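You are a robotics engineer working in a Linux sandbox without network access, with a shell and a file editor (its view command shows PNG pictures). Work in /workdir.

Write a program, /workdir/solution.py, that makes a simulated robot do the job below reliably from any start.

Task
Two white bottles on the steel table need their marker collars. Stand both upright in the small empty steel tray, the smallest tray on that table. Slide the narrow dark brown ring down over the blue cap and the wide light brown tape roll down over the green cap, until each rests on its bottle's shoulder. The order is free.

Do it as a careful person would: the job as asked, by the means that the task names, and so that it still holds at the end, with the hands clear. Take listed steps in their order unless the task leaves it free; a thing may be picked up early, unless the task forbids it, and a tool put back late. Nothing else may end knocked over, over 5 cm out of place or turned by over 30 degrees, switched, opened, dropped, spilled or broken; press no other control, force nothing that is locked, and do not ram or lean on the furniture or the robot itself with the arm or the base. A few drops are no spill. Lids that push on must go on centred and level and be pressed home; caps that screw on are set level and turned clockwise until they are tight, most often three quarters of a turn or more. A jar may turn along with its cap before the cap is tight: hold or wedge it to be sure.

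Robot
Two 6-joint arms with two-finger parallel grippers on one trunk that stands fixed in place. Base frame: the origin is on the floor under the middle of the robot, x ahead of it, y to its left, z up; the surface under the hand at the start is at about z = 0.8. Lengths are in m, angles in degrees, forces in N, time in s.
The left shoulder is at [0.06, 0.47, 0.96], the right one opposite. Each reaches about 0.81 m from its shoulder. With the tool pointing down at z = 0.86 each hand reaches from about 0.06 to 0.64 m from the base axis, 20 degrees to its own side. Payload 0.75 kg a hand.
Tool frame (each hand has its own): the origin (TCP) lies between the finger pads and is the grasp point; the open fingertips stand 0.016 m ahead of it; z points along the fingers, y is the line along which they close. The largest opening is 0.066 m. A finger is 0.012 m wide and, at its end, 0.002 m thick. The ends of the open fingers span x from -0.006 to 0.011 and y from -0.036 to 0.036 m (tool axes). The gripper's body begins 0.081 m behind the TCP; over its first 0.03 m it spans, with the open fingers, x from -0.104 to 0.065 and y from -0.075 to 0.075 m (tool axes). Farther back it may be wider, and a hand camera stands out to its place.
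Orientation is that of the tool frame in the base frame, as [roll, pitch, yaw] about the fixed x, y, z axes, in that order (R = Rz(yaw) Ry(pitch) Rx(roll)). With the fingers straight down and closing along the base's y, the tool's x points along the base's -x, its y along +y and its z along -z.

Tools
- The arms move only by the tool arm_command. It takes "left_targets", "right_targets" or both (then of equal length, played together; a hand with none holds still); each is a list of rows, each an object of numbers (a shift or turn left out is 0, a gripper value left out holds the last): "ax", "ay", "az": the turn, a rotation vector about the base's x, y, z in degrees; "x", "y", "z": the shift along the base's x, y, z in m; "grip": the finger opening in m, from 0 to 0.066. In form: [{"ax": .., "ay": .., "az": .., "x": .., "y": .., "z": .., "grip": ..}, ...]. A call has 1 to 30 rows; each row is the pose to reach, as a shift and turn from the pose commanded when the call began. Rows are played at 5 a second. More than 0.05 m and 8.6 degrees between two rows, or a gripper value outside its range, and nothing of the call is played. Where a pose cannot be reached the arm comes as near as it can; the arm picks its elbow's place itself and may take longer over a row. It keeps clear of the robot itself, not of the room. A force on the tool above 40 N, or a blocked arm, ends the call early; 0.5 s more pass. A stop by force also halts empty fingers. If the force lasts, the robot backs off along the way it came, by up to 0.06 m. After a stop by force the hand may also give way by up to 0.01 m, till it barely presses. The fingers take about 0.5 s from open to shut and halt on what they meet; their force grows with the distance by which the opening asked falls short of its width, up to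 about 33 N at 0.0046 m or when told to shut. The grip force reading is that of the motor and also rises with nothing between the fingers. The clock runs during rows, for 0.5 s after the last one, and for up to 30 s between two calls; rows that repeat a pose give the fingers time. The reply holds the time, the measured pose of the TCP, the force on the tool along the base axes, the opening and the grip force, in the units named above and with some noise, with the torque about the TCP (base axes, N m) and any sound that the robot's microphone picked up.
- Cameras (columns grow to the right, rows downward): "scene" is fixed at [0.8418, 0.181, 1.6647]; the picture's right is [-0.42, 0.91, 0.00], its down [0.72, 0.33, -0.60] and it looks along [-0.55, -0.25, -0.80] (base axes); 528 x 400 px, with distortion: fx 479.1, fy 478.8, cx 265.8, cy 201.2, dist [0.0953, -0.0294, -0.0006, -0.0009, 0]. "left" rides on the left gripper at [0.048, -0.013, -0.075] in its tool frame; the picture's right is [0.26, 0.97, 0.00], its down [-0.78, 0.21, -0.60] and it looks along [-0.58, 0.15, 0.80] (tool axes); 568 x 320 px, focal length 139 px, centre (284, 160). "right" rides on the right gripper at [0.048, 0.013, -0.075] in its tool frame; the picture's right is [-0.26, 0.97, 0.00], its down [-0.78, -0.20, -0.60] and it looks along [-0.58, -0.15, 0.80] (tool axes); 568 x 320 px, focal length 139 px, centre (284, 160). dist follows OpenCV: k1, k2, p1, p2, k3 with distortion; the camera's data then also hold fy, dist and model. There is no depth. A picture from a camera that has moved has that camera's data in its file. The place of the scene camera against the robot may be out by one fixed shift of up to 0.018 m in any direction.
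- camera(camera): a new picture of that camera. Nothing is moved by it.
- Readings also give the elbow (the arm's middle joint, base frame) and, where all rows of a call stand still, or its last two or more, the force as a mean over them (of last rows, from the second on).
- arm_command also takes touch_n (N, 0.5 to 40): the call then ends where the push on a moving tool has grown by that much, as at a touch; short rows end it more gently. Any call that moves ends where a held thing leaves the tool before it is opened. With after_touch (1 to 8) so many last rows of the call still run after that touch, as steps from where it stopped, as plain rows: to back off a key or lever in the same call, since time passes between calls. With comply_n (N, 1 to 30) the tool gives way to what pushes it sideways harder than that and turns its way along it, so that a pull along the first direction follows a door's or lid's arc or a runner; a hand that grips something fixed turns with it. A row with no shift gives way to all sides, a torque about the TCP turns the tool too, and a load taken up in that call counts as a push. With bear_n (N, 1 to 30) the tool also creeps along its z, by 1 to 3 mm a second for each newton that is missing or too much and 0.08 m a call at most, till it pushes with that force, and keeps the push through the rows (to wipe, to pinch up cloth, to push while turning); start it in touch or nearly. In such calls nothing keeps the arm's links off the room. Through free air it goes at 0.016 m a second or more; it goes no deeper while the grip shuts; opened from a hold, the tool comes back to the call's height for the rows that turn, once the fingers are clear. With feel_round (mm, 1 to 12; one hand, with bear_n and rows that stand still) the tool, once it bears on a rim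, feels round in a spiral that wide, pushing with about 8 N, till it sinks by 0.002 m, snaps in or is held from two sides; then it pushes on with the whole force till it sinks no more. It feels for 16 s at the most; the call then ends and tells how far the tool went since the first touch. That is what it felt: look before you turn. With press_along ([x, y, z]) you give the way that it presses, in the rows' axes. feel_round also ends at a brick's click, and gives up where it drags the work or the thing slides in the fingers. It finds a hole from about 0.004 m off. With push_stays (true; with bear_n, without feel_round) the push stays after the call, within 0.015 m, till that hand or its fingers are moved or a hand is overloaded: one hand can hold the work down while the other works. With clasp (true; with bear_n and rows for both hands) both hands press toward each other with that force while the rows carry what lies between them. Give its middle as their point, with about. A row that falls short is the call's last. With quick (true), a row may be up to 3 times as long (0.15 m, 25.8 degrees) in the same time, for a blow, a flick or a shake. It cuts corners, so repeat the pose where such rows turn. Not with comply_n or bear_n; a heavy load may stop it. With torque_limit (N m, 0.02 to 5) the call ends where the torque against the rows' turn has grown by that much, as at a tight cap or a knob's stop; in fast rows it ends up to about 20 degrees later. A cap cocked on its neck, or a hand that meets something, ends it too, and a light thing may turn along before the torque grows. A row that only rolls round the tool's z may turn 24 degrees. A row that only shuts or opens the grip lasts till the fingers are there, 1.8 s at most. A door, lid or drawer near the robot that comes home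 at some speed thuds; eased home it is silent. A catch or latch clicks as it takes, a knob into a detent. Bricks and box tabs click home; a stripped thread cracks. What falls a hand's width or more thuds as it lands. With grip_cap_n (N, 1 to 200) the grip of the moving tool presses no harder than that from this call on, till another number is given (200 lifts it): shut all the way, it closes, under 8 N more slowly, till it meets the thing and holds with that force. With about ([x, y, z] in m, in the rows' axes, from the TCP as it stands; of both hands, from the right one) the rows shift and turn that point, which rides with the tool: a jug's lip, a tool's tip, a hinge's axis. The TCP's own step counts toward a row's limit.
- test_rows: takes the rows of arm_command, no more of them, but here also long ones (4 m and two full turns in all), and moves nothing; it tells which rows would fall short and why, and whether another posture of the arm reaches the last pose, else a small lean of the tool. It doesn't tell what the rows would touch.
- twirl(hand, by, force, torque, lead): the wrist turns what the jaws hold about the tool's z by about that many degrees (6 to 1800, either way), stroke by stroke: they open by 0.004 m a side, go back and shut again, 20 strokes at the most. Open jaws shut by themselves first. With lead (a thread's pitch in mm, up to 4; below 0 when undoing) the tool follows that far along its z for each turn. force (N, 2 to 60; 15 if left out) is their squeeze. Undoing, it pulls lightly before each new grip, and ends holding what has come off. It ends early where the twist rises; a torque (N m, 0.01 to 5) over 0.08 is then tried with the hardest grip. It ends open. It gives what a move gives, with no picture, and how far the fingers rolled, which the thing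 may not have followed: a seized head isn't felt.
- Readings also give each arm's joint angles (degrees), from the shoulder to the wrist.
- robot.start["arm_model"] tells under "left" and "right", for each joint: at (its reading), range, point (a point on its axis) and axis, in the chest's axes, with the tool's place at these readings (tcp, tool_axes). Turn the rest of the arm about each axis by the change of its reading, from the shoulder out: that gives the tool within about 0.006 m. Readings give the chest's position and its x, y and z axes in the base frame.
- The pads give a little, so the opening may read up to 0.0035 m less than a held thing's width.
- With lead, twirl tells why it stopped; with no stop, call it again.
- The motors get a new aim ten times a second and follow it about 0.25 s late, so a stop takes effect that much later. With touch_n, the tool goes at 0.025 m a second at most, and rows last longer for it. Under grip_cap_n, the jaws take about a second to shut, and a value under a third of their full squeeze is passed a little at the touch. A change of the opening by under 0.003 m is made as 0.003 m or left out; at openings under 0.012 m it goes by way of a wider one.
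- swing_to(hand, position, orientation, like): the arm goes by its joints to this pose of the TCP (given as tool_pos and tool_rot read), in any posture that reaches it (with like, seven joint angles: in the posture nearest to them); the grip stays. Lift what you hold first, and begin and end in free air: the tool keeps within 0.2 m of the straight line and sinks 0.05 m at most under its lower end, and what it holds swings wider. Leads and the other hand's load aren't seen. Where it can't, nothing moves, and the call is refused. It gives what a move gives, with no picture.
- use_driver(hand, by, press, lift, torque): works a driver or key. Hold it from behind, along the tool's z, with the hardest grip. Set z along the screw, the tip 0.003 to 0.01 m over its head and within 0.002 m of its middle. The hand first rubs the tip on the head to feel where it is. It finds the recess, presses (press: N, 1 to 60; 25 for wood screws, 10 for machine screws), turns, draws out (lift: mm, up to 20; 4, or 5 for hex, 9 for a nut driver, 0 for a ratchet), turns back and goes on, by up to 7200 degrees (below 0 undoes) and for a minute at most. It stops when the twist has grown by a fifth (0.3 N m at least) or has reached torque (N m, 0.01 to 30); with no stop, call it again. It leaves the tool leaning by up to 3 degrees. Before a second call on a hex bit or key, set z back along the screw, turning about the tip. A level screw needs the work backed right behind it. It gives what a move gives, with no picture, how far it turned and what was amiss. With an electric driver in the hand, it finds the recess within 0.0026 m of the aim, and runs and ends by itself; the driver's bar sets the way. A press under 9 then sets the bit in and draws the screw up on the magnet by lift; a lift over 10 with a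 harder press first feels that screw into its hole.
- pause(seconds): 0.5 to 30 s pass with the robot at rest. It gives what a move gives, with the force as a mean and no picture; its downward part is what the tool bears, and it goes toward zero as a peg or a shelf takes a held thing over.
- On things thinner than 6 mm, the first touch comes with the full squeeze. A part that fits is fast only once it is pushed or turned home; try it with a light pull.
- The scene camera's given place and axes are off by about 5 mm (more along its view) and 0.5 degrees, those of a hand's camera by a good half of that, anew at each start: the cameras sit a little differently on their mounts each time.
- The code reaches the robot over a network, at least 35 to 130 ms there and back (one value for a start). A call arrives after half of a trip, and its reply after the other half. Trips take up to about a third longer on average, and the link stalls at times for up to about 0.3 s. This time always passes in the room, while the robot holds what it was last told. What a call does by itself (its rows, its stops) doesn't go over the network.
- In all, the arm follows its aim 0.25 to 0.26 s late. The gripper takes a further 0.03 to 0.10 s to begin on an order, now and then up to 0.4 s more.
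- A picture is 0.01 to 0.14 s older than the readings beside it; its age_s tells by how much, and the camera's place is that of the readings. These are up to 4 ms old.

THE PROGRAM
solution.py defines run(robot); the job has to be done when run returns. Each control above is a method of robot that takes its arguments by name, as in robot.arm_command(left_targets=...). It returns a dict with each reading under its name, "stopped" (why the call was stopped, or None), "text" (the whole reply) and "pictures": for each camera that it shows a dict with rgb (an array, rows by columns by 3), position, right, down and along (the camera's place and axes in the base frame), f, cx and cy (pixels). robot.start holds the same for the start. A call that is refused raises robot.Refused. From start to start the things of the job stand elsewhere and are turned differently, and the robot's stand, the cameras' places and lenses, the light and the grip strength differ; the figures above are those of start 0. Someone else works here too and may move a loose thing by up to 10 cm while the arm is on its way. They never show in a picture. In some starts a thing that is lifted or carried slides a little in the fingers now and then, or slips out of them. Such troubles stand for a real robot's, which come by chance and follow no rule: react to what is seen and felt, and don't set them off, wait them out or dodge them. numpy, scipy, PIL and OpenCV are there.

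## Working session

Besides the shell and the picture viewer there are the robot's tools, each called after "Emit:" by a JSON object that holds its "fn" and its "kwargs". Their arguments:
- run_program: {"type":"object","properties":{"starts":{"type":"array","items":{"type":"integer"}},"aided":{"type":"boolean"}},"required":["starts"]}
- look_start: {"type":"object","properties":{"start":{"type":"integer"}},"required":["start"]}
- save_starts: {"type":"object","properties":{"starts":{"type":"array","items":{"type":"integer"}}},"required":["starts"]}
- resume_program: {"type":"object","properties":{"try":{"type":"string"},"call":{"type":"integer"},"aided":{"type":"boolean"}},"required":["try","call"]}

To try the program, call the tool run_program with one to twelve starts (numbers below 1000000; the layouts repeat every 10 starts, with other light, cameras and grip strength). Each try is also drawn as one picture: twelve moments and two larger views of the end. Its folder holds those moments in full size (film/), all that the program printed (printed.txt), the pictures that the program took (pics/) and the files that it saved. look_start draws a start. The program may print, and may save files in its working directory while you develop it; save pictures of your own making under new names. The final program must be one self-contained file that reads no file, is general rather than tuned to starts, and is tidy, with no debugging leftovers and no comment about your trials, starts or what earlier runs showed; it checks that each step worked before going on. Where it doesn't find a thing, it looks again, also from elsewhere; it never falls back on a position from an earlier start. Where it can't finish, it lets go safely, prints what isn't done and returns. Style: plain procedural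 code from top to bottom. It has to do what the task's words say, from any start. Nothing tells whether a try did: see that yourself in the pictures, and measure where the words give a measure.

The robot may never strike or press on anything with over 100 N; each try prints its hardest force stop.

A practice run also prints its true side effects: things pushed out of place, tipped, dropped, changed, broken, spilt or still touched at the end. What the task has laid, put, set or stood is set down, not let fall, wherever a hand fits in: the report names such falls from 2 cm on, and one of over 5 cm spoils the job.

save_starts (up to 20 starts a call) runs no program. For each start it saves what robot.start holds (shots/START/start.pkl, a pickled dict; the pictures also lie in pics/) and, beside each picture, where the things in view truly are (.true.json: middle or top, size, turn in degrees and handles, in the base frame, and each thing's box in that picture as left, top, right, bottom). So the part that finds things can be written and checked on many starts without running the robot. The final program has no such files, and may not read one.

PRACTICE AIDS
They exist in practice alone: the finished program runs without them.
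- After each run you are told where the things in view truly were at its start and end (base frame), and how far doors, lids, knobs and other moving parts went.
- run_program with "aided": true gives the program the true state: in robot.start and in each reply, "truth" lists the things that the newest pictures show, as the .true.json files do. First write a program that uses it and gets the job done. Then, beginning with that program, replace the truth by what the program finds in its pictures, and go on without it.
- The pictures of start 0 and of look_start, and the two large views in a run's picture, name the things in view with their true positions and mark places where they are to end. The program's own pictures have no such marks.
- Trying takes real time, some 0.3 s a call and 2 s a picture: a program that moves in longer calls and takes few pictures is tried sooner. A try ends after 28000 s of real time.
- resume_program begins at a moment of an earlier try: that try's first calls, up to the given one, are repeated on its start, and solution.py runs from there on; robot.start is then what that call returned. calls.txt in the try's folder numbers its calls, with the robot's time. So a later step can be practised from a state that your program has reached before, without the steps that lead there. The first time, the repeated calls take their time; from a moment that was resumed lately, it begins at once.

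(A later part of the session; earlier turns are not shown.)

Emit:
{"fn": "run_program", "kwargs": {"starts": [30000,30111,30222,30333,30444,30555,30666,30777,30888,30999,31002,31117], "aided": false}}

```text
start 30000: the program ran to its end; ended at 139 s after 112 calls; force stops 0; side effects: none; picture: runs/039_start30000/film.png
truly, at the start (base frame, m): saline bottle middle [0.438, 0.214, 0.895], turned -86.0 degrees; steel tray top [0.5, -0.003, 0.804], turned -90.0 degrees; nearly spent tape roll middle [0.312, 0.203, 0.824], turned -70.0 degrees; peptone bottle middle [0.565, -0.229, 0.885], turned -85.0 degrees; spare tape roll middle [0.281, -0.219, 0.824], turned 37.0 degrees; steel freezing tray middle [0.5, -0.003, 0.821], turned -90.0 degrees
truly, at the end (base frame, m): saline bottle middle [0.468, 0.066, 0.899], turned -96.0 degrees; nearly spent tape roll middle [0.467, 0.068, 0.967], turned -42.0 degrees; peptone bottle middle [0.463, -0.076, 0.889], turned -66.0 degrees; spare tape roll middle [0.462, -0.077, 0.954], turned 18.0 degrees
truly, parts that move: third carton left flap turns from 90 (shut) to 0 (open) degrees: -0 at the start, -0 to -0 on the way, -0 at the end; third carton front flap turns from 90 (shut) to 0 (open) degrees: 0 at the start, 0 to 0 on the way, 0 at the end
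The wide tape roll: it is no longer where it was.
Both bottles stand in the tray with their collars on.

start 30111: the program ran to its end; ended at 146 s after 120 calls; force stops 0; side effects: none; picture: runs/039_start30111/film.png
truly, at the start (base frame, m): saline bottle middle [0.414, 0.379, 0.895], turned -87.0 degrees; steel tray top [0.536, 0.136, 0.804], turned 100.0 degrees; nearly spent tape roll middle [0.253, 0.389, 0.824], turned 84.0 degrees; peptone bottle middle [0.39, -0.173, 0.885], turned -79.0 degrees; spare tape roll middle [0.269, 0.083, 0.824], turned 100.0 degrees; steel freezing tray middle [0.536, 0.136, 0.821], turned 100.0 degrees; steel cup middle [0.607, 0.484, 0.851], turned 5.0 degrees
truly, at the end (base frame, m): saline bottle middle [0.489, 0.196, 0.899], turned -105.0 degrees; nearly spent tape roll middle [0.489, 0.197, 0.967], turned 119.0 degrees; peptone bottle middle [0.512, 0.056, 0.889], turned -32.0 degrees; spare tape roll middle [0.511, 0.058, 0.954], turned -163.0 degrees
truly, parts that move: third carton left flap turns from 90 (shut) to 0 (open) degrees: -0 at the start, -0 to -0 on the way, -0 at the end
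Both bottles stand in the tray with their collars on.

start 30222: the program ran to its end; ended at 268 s after 215 calls; force stops 0; side effects: none; picture: runs/039_start30222/film.png
truly, at the start (base frame, m): saline bottle middle [0.526, 0.084, 0.895], turned -88.0 degrees; steel tray top [0.611, -0.17, 0.804], turned -91.0 degrees; nearly spent tape roll middle [0.302, -0.12, 0.824], turned -158.0 degrees; peptone bottle middle [0.492, -0.535, 0.885], turned 68.0 degrees; spare tape roll middle [0.317, -0.446, 0.824], turned -74.0 degrees
truly, at the end (base frame, m): saline bottle middle [0.58, -0.099, 0.899], turned -132.0 degrees; steel tray top [0.611, -0.17, 0.804], turned -91.0 degrees; nearly spent tape roll middle [0.579, -0.101, 0.967], turned 160.0 degrees; peptone bottle middle [0.584, -0.234, 0.889], turned 99.0 degrees; spare tape roll middle [0.584, -0.235, 0.954], turned -151.0 degrees
truly, parts that move: third carton front flap turns from 90 (shut) to 0 (open) degrees: 0 at the start, 0 to 0 on the way, 0 at the end; third carton lid turns from 90 (shut) to 0 (open) degrees: -0 at the start, -0 to -0 on the way, -0 at the end; third carton left flap turns from 90 (shut) to 0 (open) degrees: -0 at the start, -0 to -0 on the way, -0 at the end
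The wide tape roll: it slipped out of the fingers.
The wide tape roll: it slipped out of the fingers.
The wide tape roll: it slipped out of the fingers.
The narrow ring: it could not be lined up with the cap.
Both bottles stand in the tray with their collars on.

start 30333: the program ran to its end; ended at 122 s after 98 calls; force stops 0; side effects: none; picture: runs/039_start30333/film.png
truly, at the start (base frame, m): saline bottle middle [0.314, 0.367, 0.895], turned 6.0 degrees; steel tray top [0.528, 0.05, 0.804], turned 79.0 degrees; nearly spent tape roll middle [0.275, 0.165, 0.824], turned -49.0 degrees; peptone bottle middle [0.465, -0.266, 0.885], turned -12.0 degrees; spare tape roll middle [0.262, -0.059, 0.824], turned 9.0 degrees; steel freezing tray middle [0.528, 0.05, 0.821], turned 79.0 degrees
truly, at the end (base frame, m): saline bottle middle [0.509, 0.133, 0.899], turned 38.0 degrees; steel tray top [0.528, 0.05, 0.804], turned 79.0 degrees; nearly spent tape roll middle [0.509, 0.134, 0.967], turned -3.0 degrees; peptone bottle middle [0.477, -0.009, 0.889], turned 23.0 degrees; spare tape roll middle [0.479, -0.009, 0.954], turned -31.0 degrees; steel cup middle [0.607, 0.462, 0.851], turned 5.0 degrees
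truly, parts that move: third carton left flap turns from 90 (shut) to 0 (open) degrees: -0 at the start, -0 to -0 on the way, -0 at the end; third carton front flap turns from 90 (shut) to 0 (open) degrees: 0 at the start, 0 to 0 on the way, 0 at the end
Both bottles stand in the tray with their collars on.

start 30444: the program ran to its end; ended at 139 s after 116 calls; force stops 0; side effects: none; picture: runs/039_start30444/film.png
truly, at the start (base frame, m): saline bottle middle [0.371, 0.382, 0.895], turned -111.0 degrees; steel tray top [0.527, 0.072, 0.804], turned 97.0 degrees; nearly spent tape roll middle [0.255, 0.164, 0.824], turned -10.0 degrees; peptone bottle middle [0.476, -0.256, 0.885], turned -148.0 degrees; spare tape roll middle [0.271, -0.064, 0.824], turned -80.0 degrees; steel freezing tray middle [0.527, 0.072, 0.821], turned 97.0 degrees
truly, at the end (base frame, m): saline bottle middle [0.477, 0.133, 0.899], turned -132.0 degrees; nearly spent tape roll middle [0.476, 0.133, 0.967], turned 36.0 degrees; peptone bottle middle [0.495, -0.008, 0.889], turned -98.0 degrees; spare tape roll middle [0.496, -0.008, 0.954], turned -126.0 degrees
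truly, parts that move: third carton left flap turns from 90 (shut) to 0 (open) degrees: -0 at the start, -0 to -0 on the way, -0 at the end
The narrow ring: it is no longer where it was.
Both bottles stand in the tray with their collars on.

start 30555: the program ran to its end; ended at 122 s after 98 calls; force stops 0; side effects: none; picture: runs/039_start30555/film.png
truly, at the start (base frame, m): saline bottle middle [0.294, 0.22, 0.895], turned 80.0 degrees; steel tray top [0.5, -0.071, 0.804], turned -90.0 degrees; nearly spent tape roll middle [0.284, 0.043, 0.824], turned 105.0 degrees; peptone bottle middle [0.416, -0.315, 0.885], turned 111.0 degrees; spare tape roll middle [0.269, -0.213, 0.824], turned 102.0 degrees; steel freezing tray middle [0.5, -0.071, 0.821], turned -90.0 degrees
truly, at the end (base frame, m): saline bottle middle [0.47, -0.006, 0.899], turned 107.0 degrees; steel tray top [0.5, -0.071, 0.804], turned -90.0 degrees; nearly spent tape roll middle [0.468, -0.003, 0.967], turned 143.0 degrees; peptone bottle middle [0.465, -0.142, 0.889], turned 122.0 degrees; spare tape roll middle [0.466, -0.142, 0.954], turned 73.0 degrees
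truly, parts that move: third carton left flap turns from 90 (shut) to 0 (open) degrees: -0 at the start, -0 to -0 on the way, -0 at the end; third carton front flap turns from 90 (shut) to 0 (open) degrees: 0 at the start, 0 to 0 on the way, 0 at the end
Both bottles stand in the tray with their collars on.

start 30666: the program ran to its end; ended at 117 s after 98 calls; force stops 0; side effects: none; picture: runs/039_start30666/film.png
truly, at the start (base frame, m): saline bottle middle [0.307, 0.205, 0.895], turned 38.0 degrees; steel tray top [0.532, -0.065, 0.804], turned 80.0 degrees; nearly spent tape roll middle [0.262, 0.041, 0.824], turned 47.0 degrees; peptone bottle middle [0.474, -0.326, 0.885], turned 166.0 degrees; spare tape roll middle [0.275, -0.29, 0.824], turned 142.0 degrees
truly, at the end (base frame, m): saline bottle middle [0.51, 0.001, 0.899], turned 56.0 degrees; steel tray top [0.532, -0.065, 0.804], turned 80.0 degrees; nearly spent tape roll middle [0.511, 0.003, 0.967], turned 89.0 degrees; peptone bottle middle [0.485, -0.127, 0.889], turned -175.0 degrees; spare tape roll middle [0.487, -0.127, 0.954], turned 114.0 degrees; third carton front flap middle [0.521, -0.59, 0.802], turned to 0.0 degrees (shut 90.0, open 0.0)
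truly, parts that move: third carton front flap turns from 90 (shut) to 0 (open) degrees: 0 at the start, 0 to 0 on the way, 0 at the end; third carton left flap turns from 90 (shut) to 0 (open) degrees: -0 at the start, -0 to -0 on the way, -0 at the end; third carton lid turns from 90 (shut) to 0 (open) degrees: -0 at the start, -0 to -0 on the way, -0 at the end
Both bottles stand in the tray with their collars on.

start 30777: the program ran to its end; ended at 114 s after 98 calls; force stops 0; side effects: none; picture: runs/039_start30777/film.png
truly, at the start (base frame, m): saline bottle middle [0.457, 0.167, 0.895], turned 147.0 degrees; steel tray top [0.5, -0.126, 0.804], turned -90.0 degrees; nearly spent tape roll middle [0.271, -0.058, 0.824], turned 63.0 degrees; peptone bottle middle [0.458, -0.486, 0.885], turned -10.0 degrees; spare tape roll middle [0.268, -0.225, 0.824], turned 113.0 degrees; steel freezing tray middle [0.5, -0.126, 0.821], turned -90.0 degrees; steel cup middle [0.607, 0.216, 0.851], turned 5.0 degrees
truly, at the end (base frame, m): saline bottle middle [0.466, -0.061, 0.899], turned 147.0 degrees; steel tray top [0.5, -0.126, 0.804], turned -90.0 degrees; nearly spent tape roll middle [0.466, -0.064, 0.967], turned 75.0 degrees; peptone bottle middle [0.47, -0.195, 0.889], turned 27.0 degrees; spare tape roll middle [0.472, -0.195, 0.954], turned 101.0 degrees
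truly, parts that move: third carton front flap turns from 90 (shut) to 0 (open) degrees: 0 at the start, 0 to 0 on the way, 0 at the end; third carton left flap turns from 90 (shut) to 0 (open) degrees: -0 at the start, -0 to -0 on the way, -0 at the end; third carton lid turns from 90 (shut) to 0 (open) degrees: -0 at the start, -0 to -0 on the way, -0 at the end
Both bottles stand in the tray with their collars on.

start 30888: the program ran to its end; ended at 138 s after 119 calls; force stops 0; side effects: none; picture: runs/039_start30888/film.png
truly, at the start (base frame, m): saline bottle middle [0.381, 0.052, 0.895], turned 102.0 degrees; steel tray top [0.506, -0.175, 0.804], turned -93.0 degrees; nearly spent tape roll middle [0.263, -0.079, 0.824], turned 102.0 degrees; peptone bottle middle [0.373, -0.474, 0.885], turned 147.0 degrees; spare tape roll middle [0.3, -0.27, 0.824], turned -90.0 degrees
truly, at the end (base frame, m): saline bottle middle [0.476, -0.103, 0.899], turned 86.0 degrees; steel tray top [0.506, -0.175, 0.804], turned -93.0 degrees; nearly spent tape roll middle [0.476, -0.103, 0.967], turned 67.0 degrees; peptone bottle middle [0.465, -0.245, 0.889], turned 172.0 degrees; spare tape roll middle [0.466, -0.244, 0.954], turned -80.0 degrees
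truly, parts that move: third carton front flap turns from 90 (shut) to 0 (open) degrees: 0 at the start, 0 to 0 on the way, 0 at the end; third carton left flap turns from 90 (shut) to 0 (open) degrees: -0 at the start, -0 to -0 on the way, -0 at the end
The wide tape roll: it slipped out of the fingers.
Both bottles stand in the tray with their collars on.

start 30999: the program ran to its end; ended at 122 s after 98 calls; force stops 0; side effects: none; picture: runs/039_start30999/film.png
truly, at the start (base frame, m): saline bottle middle [0.358, 0.407, 0.895], turned 65.0 degrees; steel tray top [0.506, 0.059, 0.804], turned 87.0 degrees; nearly spent tape roll middle [0.251, 0.236, 0.824], turned 22.0 degrees; peptone bottle middle [0.535, -0.238, 0.885], turned -64.0 degrees; spare tape roll middle [0.278, -0.027, 0.824], turned 58.0 degrees; steel freezing tray middle [0.506, 0.059, 0.821], turned 87.0 degrees
truly, at the end (base frame, m): saline bottle middle [0.477, 0.131, 0.899], turned 40.0 degrees; steel tray top [0.506, 0.059, 0.804], turned 87.0 degrees; nearly spent tape roll middle [0.478, 0.132, 0.967], turned 65.0 degrees; peptone bottle middle [0.461, -0.006, 0.889], turned -27.0 degrees; spare tape roll middle [0.461, -0.008, 0.954], turned -20.0 degrees
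truly, parts that move: third carton left flap turns from 90 (shut) to 0 (open) degrees: -0 at the start, -0 to -0 on the way, -0 at the end
Both bottles stand in the tray with their collars on.

start 31002: the program ran to its end; ended at 163 s after 133 calls; force stops 0; side effects: none; picture: runs/039_start31002/film.png
truly, at the start (base frame, m): saline bottle middle [0.526, 0.084, 0.895], turned -88.0 degrees; steel tray top [0.611, -0.17, 0.804], turned -91.0 degrees; nearly spent tape roll middle [0.302, -0.12, 0.824], turned -158.0 degrees; peptone bottle middle [0.492, -0.535, 0.885], turned 68.0 degrees; spare tape roll middle [0.317, -0.446, 0.824], turned -74.0 degrees; third carton front flap middle [0.571, -0.641, 0.802], turned to 0.0 degrees (shut 90.0, open 0.0); steel freezing tray middle [0.611, -0.17, 0.821], turned -91.0 degrees
truly, at the end (base frame, m): saline bottle middle [0.577, -0.104, 0.899], turned -163.0 degrees; steel tray top [0.611, -0.17, 0.804], turned -91.0 degrees; nearly spent tape roll middle [0.576, -0.106, 0.967], turned 148.0 degrees; peptone bottle middle [0.581, -0.237, 0.889], turned 100.0 degrees; spare tape roll middle [0.581, -0.238, 0.954], turned -68.0 degrees
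truly, parts that move: third carton front flap turns from 90 (shut) to 0 (open) degrees: 0 at the start, 0 to 0 on the way, 0 at the end; third carton lid turns from 90 (shut) to 0 (open) degrees: -0 at the start, -0 to -0 on the way, -0 at the end; third carton left flap turns from 90 (shut) to 0 (open) degrees: -0 at the start, -0 to -0 on the way, -0 at the end
The wide tape roll: it is no longer where it was.
Both bottles stand in the tray with their collars on.

start 31117: the program ran to its end; ended at 234 s after 185 calls; force stops 0; side effects: none; picture: runs/039_start31117/film.png
truly, at the start (base frame, m): saline bottle middle [0.457, 0.167, 0.895], turned 147.0 degrees; steel tray top [0.5, -0.126, 0.804], turned -90.0 degrees; nearly spent tape roll middle [0.271, -0.058, 0.824], turned 62.0 degrees; peptone bottle middle [0.458, -0.486, 0.885], turned -10.0 degrees; spare tape roll middle [0.268, -0.225, 0.824], turned 113.0 degrees; steel cup middle [0.607, 0.215, 0.851], turned 5.0 degrees; steel freezing tray middle [0.5, -0.126, 0.821], turned -90.0 degrees
truly, at the end (base frame, m): saline bottle middle [0.474, -0.049, 0.899], turned 98.0 degrees; steel tray top [0.5, -0.126, 0.804], turned -90.0 degrees; nearly spent tape roll middle [0.474, -0.051, 0.967], turned 21.0 degrees; peptone bottle middle [0.458, -0.486, 0.885], turned -10.0 degrees; spare tape roll middle [0.268, -0.225, 0.824], turned 113.0 degrees
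truly, parts that move: third carton front flap turns from 90 (shut) to 0 (open) degrees: 0 at the start, 0 to 0 on the way, 0 at the end; third carton left flap turns from 90 (shut) to 0 (open) degrees: -0 at the start, -0 to -0 on the way, -0 at the end; third carton lid turns from 90 (shut) to 0 (open) degrees: -0 at the start, -0 to -0 on the way, -0 at the end
The bottle with the green cap: it is no longer where it was.
The bottle with the green cap: it is no longer where it was.
The bottle with the green cap: it is no longer where it was.
The bottle with the blue cap: it slipped out of the fingers.
The bottle with the blue cap: it slipped out of the fingers.
The narrow ring: it did not stay as it was put.
The bottle with the green cap: it is no longer where it was.
The bottle with the green cap: it is no longer where it was.
The bottle with the green cap: it is no longer where it was.
The bottle with the green cap: it is no longer where it was.
The bottle with the green cap: it is no longer where it was.
Not done: bottle with the green cap, wide tape roll.
```

```bash
cd /workdir && sed -n 420,830p solution.py
```

```text
        for lines, expected in ((cos2, np.cos(2 * normals)), (sin2, np.sin(2 * normals))):
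            pattern = np.zeros((2 * border + 1, 2 * border + 1), np.float32)
            np.add.at(pattern, (rows, columns), expected / len(points))
            score = score + cv2.matchTemplate(lines, pattern, cv2.TM_CCORR)
        j, i = np.unravel_index(score.argmax(), score.shape)
        if score[j, i] > best[2]:
            best = (plane[2 * (j + border), 2 * (i + border), :2], float(yaw), float(score[j, i]))
    return best


# ---------------------------------------------------------------- arms

def tool_frame(heading, lean):
    """Tool axes with level jaws and the fingers leaning from straight down toward a heading."""
    return Rotation.from_euler("ZY", [heading, 180 - lean], degrees=True).as_matrix()


def posture(hand, tcp, frame):
    """Angles of waist, shoulder, elbow and wrist, and the twist (axis, shift) of each of the six joints."""
    shoulder, wrist = SHOULDERS[hand], tcp - HAND_LENGTH * frame[:, 2]
    reach = wrist - shoulder
    out = unit(flat(reach))
    bend = np.arccos(np.clip((reach @ reach - UPPER_ARM ** 2 - FOREARM ** 2) / (2 * UPPER_ARM * FOREARM), -1, 1))
    rise = np.arctan2(reach[2], reach @ out) + np.arctan2(FOREARM * np.sin(bend), UPPER_ARM + FOREARM * np.cos(bend))
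    elbow = shoulder + UPPER_ARM * (np.cos(rise) * out + np.sin(rise) * UP)
    forearm, across = unit(wrist - elbow), np.array([-out[1], out[0], 0.0])
    axes = np.array([UP, across, across, unit(np.cross(forearm, frame[:, 2])), forearm, frame[:, 2]])
    pivots = np.array([shoulder, shoulder, elbow, wrist, wrist, wrist])
    angles = np.r_[np.degrees([np.arctan2(out[1], out[0]), -rise, bend]), angle_between(forearm, frame[:, 2])]
    return angles, np.hstack([axes, np.cross(pivots, axes)])


def shift_at(twist, point):
    return np.cross(twist[..., :3], point) + twist[..., 3:]


def twisted(twist, point, frame):
    return point + shift_at(twist, point), Rotation.from_rotvec(twist[:3]).as_matrix() @ frame


def read_pose(state, hand):
    reading = state["reading"]
    return (np.array(reading[hand + "_tool_pos"]),
            Rotation.from_euler("xyz", reading[hand + "_tool_rot"], degrees=True).as_matrix())


def true_pose(state, hand):
    """The tool's pose, corrected for what has been learnt of the joints' errors."""
    pose = read_pose(state, hand)
    return twisted(state["mean"][SLOTS[hand]] @ posture(hand, *pose)[1], *pose)


def opening(state, hand):
    return state["reading"][hand + "_grip_width"]


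def lead(twists, tcp, play, load):
    """Shift and turn by which a command has to lead the tool, against joint friction and a load."""
    shifts = shift_at(twists[:4], tcp)
    levers = -shifts[:, 2]
    sag = np.array([0.0, 0.39, 0.27, 0.8]) * load * levers
    friction = np.array([0.15, 0.3 + 1.45 * levers[1], 0.47, 0.22]) + 0.3 * np.abs(sag)
    angles = play * friction - sag - np.array([0.0, 2.1 * levers[1], 0.0, 0.0])
    return np.r_[np.radians(angles) @ shifts, angles @ twists[:4, :3]]


def path_rows(state, hand, goal, step):
    """Rows along the straight way to a true pose, each with the side of its play that each joint is on."""
    arm = state[hand]
    tcp, frame = read_pose(state, hand)
    aim = goal
    for _ in range(2):
        aim = twisted(-state["mean"][SLOTS[hand]] @ posture(hand, *aim)[1], *goal)
    way = np.r_[aim[0] - tcp, Rotation.from_matrix(aim[1] @ frame.T).as_rotvec(degrees=True)]
    count = int(max(1, np.linalg.norm(way[:3]) / step, np.linalg.norm(way[3:]) / 6)) + 1
    passed, twists = posture(hand, tcp, frame)
    play, first_lead = arm["play"], lead(twists, tcp, arm["play"], arm["load"])
    arm["load"] = THINGS[arm["holds"]]["weight"] if arm["holds"] else 0.0
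    rows, last = [], np.zeros(6)
    for part in np.linspace(0, 1, count + 1)[1:, None] * way:
        angles, twists = posture(hand, tcp + part[:3], turn(part[3:]) @ frame)
        play = np.where(np.abs(angles - passed) > 0.1, np.sign(angles - passed), play)
        passed = np.where(np.sign(angles - passed) == play, angles, passed)
        row = part + lead(twists, tcp + part[:3], play, arm["load"]) - first_lead
        pieces = int(max(np.linalg.norm((row - last)[:3]) / 0.045, np.linalg.norm((row - last)[3:]) / 8)) + 1
        rows += [(piece, play) for piece in np.linspace(last, row, pieces + 1)[1:]]
        last = row
    return rows


def wall(name):
    """The width that the fingers take hold of: a ring's wall or a whole cap."""
    thing = THINGS[name]
    return thing["radius"] - thing["bore"] if thing["bore"] else 2 * thing["radius"]


def grips(state, hand, name):
    return 0.35 * wall(name) < opening(state, hand) < wall(name) + 0.01


def move(state, hand, tcp, frame, step=0.03, grip=None):
    """Move the tool straight to a true pose; where it is stopped or falls short, go on more slowly."""
    arm, setbacks = state[hand], 0
    while setbacks < 3:
        rows = path_rows(state, hand, (tcp, frame), step)
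        targets = [dict(zip(("x", "y", "z", "ax", "ay", "az"), row.tolist())) for row, _ in rows[:30]]
        if grip is not None:
            targets[0]["grip"] = grip
        still_to_go = np.linalg.norm(tcp - true_pose(state, hand)[0]) * (1 - len(targets) / len(rows))
        state["reading"] = state["robot"].arm_command(**{hand + "_targets": targets})
        stopped = state["reading"]["stopped"]
        arm["play"] = np.array([0.0, 1.0, 1.0, 1.0]) if stopped else rows[len(targets) - 1][1]
        if arm["holds"] and not grips(state, hand, arm["holds"]):
            set_grip(state, hand, min(opening(state, hand) + 0.02, OPEN))
            arm["holds"] = None
            raise RuntimeError("it slipped out of the fingers")
        if stopped or np.linalg.norm(tcp - true_pose(state, hand)[0]) > still_to_go + 0.04:
            setbacks, step = setbacks + 1, max(min(step, 0.016) / 2, 0.004)
        elif len(rows) <= 30:
            return
    raise RuntimeError("the arm was stopped")


def set_grip(state, hand, width, force=FULL_GRIP):
    state["reading"] = state["robot"].arm_command(grip_cap_n=force, **{hand + "_targets": [{"grip": width}]})


def way_out(frame):
    """The way from a grasp, for each metre of height, along which the hand's camera keeps it in view."""
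    lean = np.clip(angle_between(frame[:, 2], -UP) - 8, 0, 52)
    return UP - np.tan(np.radians(lean)) * unit(flat(frame[:, 2]))


def park(state, hand):
    """Rise above the bottles and draw the hand back to its own side."""
    tcp, frame = true_pose(state, hand)
    if tcp[2] < TRAVEL_Z - 0.015:
        tcp = tcp + min(TRAVEL_Z - tcp[2], 0.05) * way_out(frame)
        move(state, hand, tcp, frame, 0.02)
    if tcp[2] < TRAVEL_Z - 0.015:
        move(state, hand, at_height(tcp, TRAVEL_Z), frame)
    move(state, hand, SHOULDERS[hand] + PARKED, tool_frame(0, 0), 0.04, OPEN)


# ---------------------------------------------------------------- keeping track of things

def place_of(state, name):
    return state["mean"][SLOTS[name]].copy()


def upright(state, name):
    return state["axes"][name][2] == 1.0


def set_place(state, name, top, doubt, axis=UP):
    slot = SLOTS[name]
    state["mean"][slot] = top
    state["cov"][slot, :] = state["cov"][:, slot] = 0.0
    state["cov"][slot, slot] = np.diag(np.square([doubt, doubt, 0.0015]))
    state["axes"][name] = axis


def learn(state, view, name, top, height):
    """Kalman update of a thing's place and of the camera's errors; a thing far off its place has been moved."""
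    camera, mean, cov = SLOTS[view["camera"]], state["mean"], state["cov"]
    slopes = np.zeros((3, len(mean)))
    slopes[:, camera], slopes[:, SLOTS[name]] = -shift_at(view["twists"], top).T, np.eye(3)
    top = top - slopes[:, camera] @ (mean[camera] - view["errors"])
    sight = top - view["position"]
    distance = np.linalg.norm(sight)
    across = 0.004 if name == "tray" else 0.002 if view["camera"] == "scene" else 0.0005 + 0.008 * distance
    along = 0.3 if view["camera"] == "scene" or name == "tray" else 0.01 + 0.1 * distance
    noise = across ** 2 * np.eye(3) + along ** 2 * np.outer(sight, sight)
    cov[SLOTS[name], SLOTS[name]] += np.diag(np.square([0.001, 0.001, 0.0]))
    miss = top - place_of(state, name)
    surprise = miss @ np.linalg.solve(slopes @ cov @ slopes.T + noise, miss)
    if name not in state["axes"] or surprise > 20:
        set_place(state, name, np.r_[top[:2], height], 0.1)
    gain = cov @ slopes.T @ np.linalg.inv(slopes @ cov @ slopes.T + noise)
    mean += gain @ (top - place_of(state, name))
    cov -= gain @ slopes @ cov


def look(state, camera):
    """A new picture, with the camera's place corrected and the robot's own parts marked as hiding."""
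    view = make_view(state["robot"].camera(camera=camera)["pictures"][camera])
    slot = SLOTS[camera]
    if camera == "scene":
        twists = np.block([[np.eye(3), np.cross(view["position"], np.eye(3))], [np.zeros((3, 3)), np.eye(3)]])
    else:
        tcp, frame = read_pose(state, camera)
        width = opening(state, camera)
        if state[camera]["mount"] is None:
            seen = fit_edges(view, "black", lambda place, _: finger_edges(place, frame, width),
                             tcp, UP, 0.005, 0.001, (14, 10, 7, 5, 3, 2))[0]
            state[camera]["mount"] = frame.T @ (tcp - seen)
        view["position"] += frame @ state[camera]["mount"]
        hide_fingers(view, tcp, frame, width)
        twists = posture(camera, tcp, frame)[1]
        state["cov"][slot, slot] += np.diag((0.08 * JOINT_ERRORS) ** 2)
    view.update(camera=camera, twists=twists, errors=state["mean"][slot].copy())
    view["position"], axes = twisted(view["errors"] @ twists, view["position"], view["axes"].T)
    view["axes"] = axes.T
    return view


def tray_coordinates(state, points):
    return (points - place_of(state, "tray")) @ turn([0, 0, state["tray_yaw"]])


def in_tray(state, point, margin=0.0):
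    return "tray" in state["axes"] and np.all(np.abs(tray_coordinates(state, point)[:2]) < TRAY_FLOOR_HALF - margin)


def standing_height(state, name, point):
    return TABLE_Z + THINGS[name]["height"] + TRAY_FLOOR * in_tray(state, point)


def on_a_bottle(name, top):
    return name in COLLARS and top[2] > TABLE_Z + 3 * RING_HEIGHT


def seat_of(state, ring):
    return place_of(state, COLLARS[ring]) + SEATS[ring] * UP


def propped_up(state, name):
    """Whether a thing, as last seen, is a ring up on its bottle, which then stands, though its cap may be hidden."""
    top = place_of(state, name)
    return on_a_bottle(name, top) and np.linalg.norm(flat(top - seat_of(state, name))) < 0.05


def seated(state, ring):
    """Whether a ring, as last seen, lies level round its bottle's neck and down on the shoulder."""
    miss, tilt = place_of(state, ring) - seat_of(state, ring), angle_between(state["axes"][ring], UP)
    return propped_up(state, ring) and np.linalg.norm(flat(miss)) < 0.025 and miss[2] < 0.012 and tilt < 14


def hide_thing(state, view, name):
    thing = THINGS[name]
    hide(view, cylinder(place_of(state, name), state["axes"][name], thing["radius"], thing["depth"]), 1)


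def spot(state, view, name, within=None):
    """Look for an upright thing in a view, near its known place or anywhere, and take in its place."""
    near = place_of(state, name) if within else None
    height = near[2] if within else TABLE_Z + THINGS[name]["height"]
    top, score = search(view, name, height, near, within)
    if score < 0.3:
        return False
    if view["camera"] == "scene":
        top, axis, share = fit_thing(view, name, top, UP, [0.02, 0.02, 1e-4], 1.5, (3, 2, 2))
    else:
        fits = [fit_thing(view, name, guess, UP, 0.03, 3) for guess in (top, near)]
        top, axis, share = max(fits, key=lambda fit: fit[2])
    off_height = abs(top[2] - height) - 0.08 * np.linalg.norm(top - view["position"])
    if share < 0.35 or score + share < 0.9 or off_height > 0.012 or angle_between(axis, UP) > 14:
        return False
    learn(state, view, name, top, height if on_a_bottle(name, top) else standing_height(state, name, top))
    hide_thing(state, view, name)
    return True


def follow(state, view, name, within):
    """Measure a tilted thing anew, near its known pose."""
    tops = place_of(state, name) + np.linspace(-0.4, 0.4, 5)[:, None] * within * UP
    tops, scores = settle(view, name, tops, np.tile(state["axes"][name], (len(tops), 1)), within / 2.5)
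    top, axis, share = fit_thing(view, name, tops[scores.argmax()], state["axes"][name], 0.01, 1)
    if share < 0.35:
        return False
    top, axis, _ = fit_thing(view, name, top, axis, 0.002, 2, (6, 4, 3, 2), True)
    set_place(state, name, top, 0.02, axis)
    return True


def spot_tray(state, view):
    """Look for the tray where it was and, in case it has been moved or isn't known yet, all over the table."""
    middle, yaw, score = search_tray(view, np.array([0.55, 0.0]), (0.27, 0.45), range(0, 180, 3))
    found = score > 0.5
    if "tray" in state["axes"]:
        unmoved = search_tray(view, place_of(state, "tray")[:2], (0.015, 0.015), state["tray_yaw"] + np.arange(-2, 3))
        if unmoved[2] > (score - 0.12 if found else 0.25):
            (middle, yaw, score), found = unmoved, True
    if found:
        learn(state, view, "tray", at_height(middle, TABLE_Z + TRAY_RIM), TABLE_Z + TRAY_RIM)
        state["tray_yaw"] = yaw
    return found


def look_down_on(state, place):
    """A view of a place from above, by the nearer hand, which is then parked again."""
    hand = min(HANDS, key=lambda hand: np.linalg.norm(place - SHOULDERS[hand]))
    reach = flat(place - SHOULDERS[hand])
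    radius = np.clip(np.linalg.norm(reach) - 0.05, 0.24, 0.45)
    lean = np.clip(np.degrees(np.arctan2(np.linalg.norm(reach) - radius, LOOKOUT_Z - place[2])), 0, 40)
    frame = tool_frame(np.degrees(np.arctan2(reach[1], reach[0])), lean)
    move(state, hand, at_height(SHOULDERS[hand] + radius * unit(reach), LOOKOUT_Z), frame, 0.04)
    view = look(state, hand)
    park(state, hand)
    return view


def resting_poses(name):
    """The axes with which a thing can stand, lean or lie, and for each the height of its coloured part's middle."""
    thing = THINGS[name]
    if name in COLLARS:
        tilts, headings, lifts = np.arange(0, 91, 15), np.arange(0, 360, 15), np.arange(0, 0.17, 0.02)
    else:
        tilts, headings, lifts = np.arange(0, 121, 7.5), np.arange(0, 360, 5), 0.0
    tilts, headings, lifts = (grid.ravel() for grid in np.meshgrid(np.radians(tilts), np.radians(headings), lifts))
    axes = np.column_stack([np.sin(tilts) * np.cos(headings), np.sin(tilts) * np.sin(headings), np.cos(tilts)])
    heights = thing["body"] * np.sin(tilts) + (thing["height"] - thing["depth"] / 2) * np.cos(tilts)
    return axes, TABLE_Z + TRAY_FLOOR / 2 + np.maximum(heights, 0.02) + lifts


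def find_pose(views, name, near=None, within=0.0):
    """The resting pose of a thing that fits all views best, as placed by the first: its top, axis and match."""
    thing, (axes, heights) = THINGS[name], resting_poses(name)
    first, total = None, 0.18 * (axes[:, 2] == 1.0)
    levels = np.linspace(heights.min(), heights.max(), 4) + thing["depth"] / 2
    for view in views:
        top, score = max((search(view, name, z, near, within) for z in levels), key=lambda hit: hit[1])
        if score < 0.15:
            break
        sight = top - thing["depth"] / 2 * UP - view["position"]
        middles = view["position"] + np.outer((heights - view["position"][2]) / sight[2], sight)
        tops, scores = settle(view, name, middles + thing["depth"] / 2 * axes, axes, thing["radius"] / 4)
        first = tops if first is None else first
        total += np.maximum(scores - np.sum((tops - first) ** 2, axis=1) / 0.07 ** 2, 0.0)
    if first is None:
        return None, None, 0.0
    return first[total.argmax()], axes[total.argmax()], total.max()


def inspect(state, name, found):
    """Find a missing or fallen thing in whatever pose, by a hand's camera together with the scene camera."""
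    others = found & set(COLLARS) if name in COLLARS else ()
    scene = look(state, "scene")
    for other in others:
        hide_thing(state, scene, other)
    rough, _, score = find_pose([scene], name)
    likely = [rough] * int(score > 0.9) + [place_of(state, name)] * (name in state["axes"])
    for place, within in [(place, 0.14) for place in likely] + [(place, 0.3) for place in LOOKOUTS]:
        views = [look_down_on(state, place), look(state, "scene")]
        for view in views:
            for other in others:
                hide_thing(state, view, other)
        top, axis, score = find_pose(views, name, place, within)
        if score < 0.8:
            continue
        top, axis, share = fit_thing(views[0], name, top, axis, 0.006, 3 if name in COLLARS else 1, (4, 3, 2))
        standing = angle_between(axis, UP) < 10
        if score + share > (1.8 if standing else 2.1) and (in_tray(state, top) or not on_a_bottle(name, top)):
            set_place(state, name, top, 0.05, axis)
            if standing:
                height = seat_of(state, name)[2] if propped_up(state, name) else standing_height(state, name, top)
                set_place(state, name, at_height(top, height) if abs(top[2] - height) < 0.028 else top, 0.05)
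                for view in views:
                    spot(state, view, name, 0.04)
            return True
    return False


def survey(state):
    """With the hands parked, find all things and strike out what no longer holds; the names of those found."""
    view, found, done = look(state, "scene"), set(), state["done"]
    unclear = state["doubted"] | {bottle for ring, bottle in COLLARS.items() if propped_up(state, ring)}
    for name in sorted(THINGS, key=lambda name: np.linalg.norm(place_of(state, name) - view["position"])):
        known = name in state["axes"]
        if name in unclear or known and not upright(state, name):
            continue
        if spot(state, view, name, 0.03 if known else None):
            found.add(name)
    if spot_tray(state, view) or any(spot_tray(state, look_down_on(state, place)) for place in LOOKOUTS[::2]):
        found.add("tray")
    for name in ("wide", "narrow", "blue", "green"):
        if name not in found and state["failures"][name] < MAX_FAILURES:
            if inspect(state, name, found):
                found.add(name)
            else:
                state["failures"][name] += 3
        if name in found & set(COLLARS) and propped_up(state, name):
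            found.add(COLLARS[name])
    state["doubted"] -= found
    for ring, bottle in COLLARS.items():
        if not (bottle in found and upright(state, bottle) and in_tray(state, place_of(state, bottle), 0.03)):
            done.discard(bottle)
        if bottle in done and ring in found and seated(state, ring):
            state["axes"][ring] = UP
            done.add(ring)
        else:
            done.discard(ring)
    return found


# ---------------------------------------------------------------- planning

def grasp_offset(grasp, frame, axis):
    """From the TCP to the top of a thing held by its cap or, on one side, by its wall."""
    thing = THINGS[grasp["name"]]
    return 0.005 * frame[:, 2] + grasp["side"] * (thing["radius"] + thing["bore"]) / 2 * frame[:, 1] + 0.01 * axis


def approach_opening(name, top):
    return min(wall(name) + (0.014 if on_a_bottle(name, top) else 0.034), OPEN)


def carry_height(name):
    """The height of a carried thing's top: a bottle just clears the tray's rim, a ring the bottles."""
    below = TRAY_FLOOR + THINGS["blue"]["height"] if name in COLLARS else TRAY_RIM
    return TABLE_Z + below + 0.02 + THINGS[name]["height"]
```

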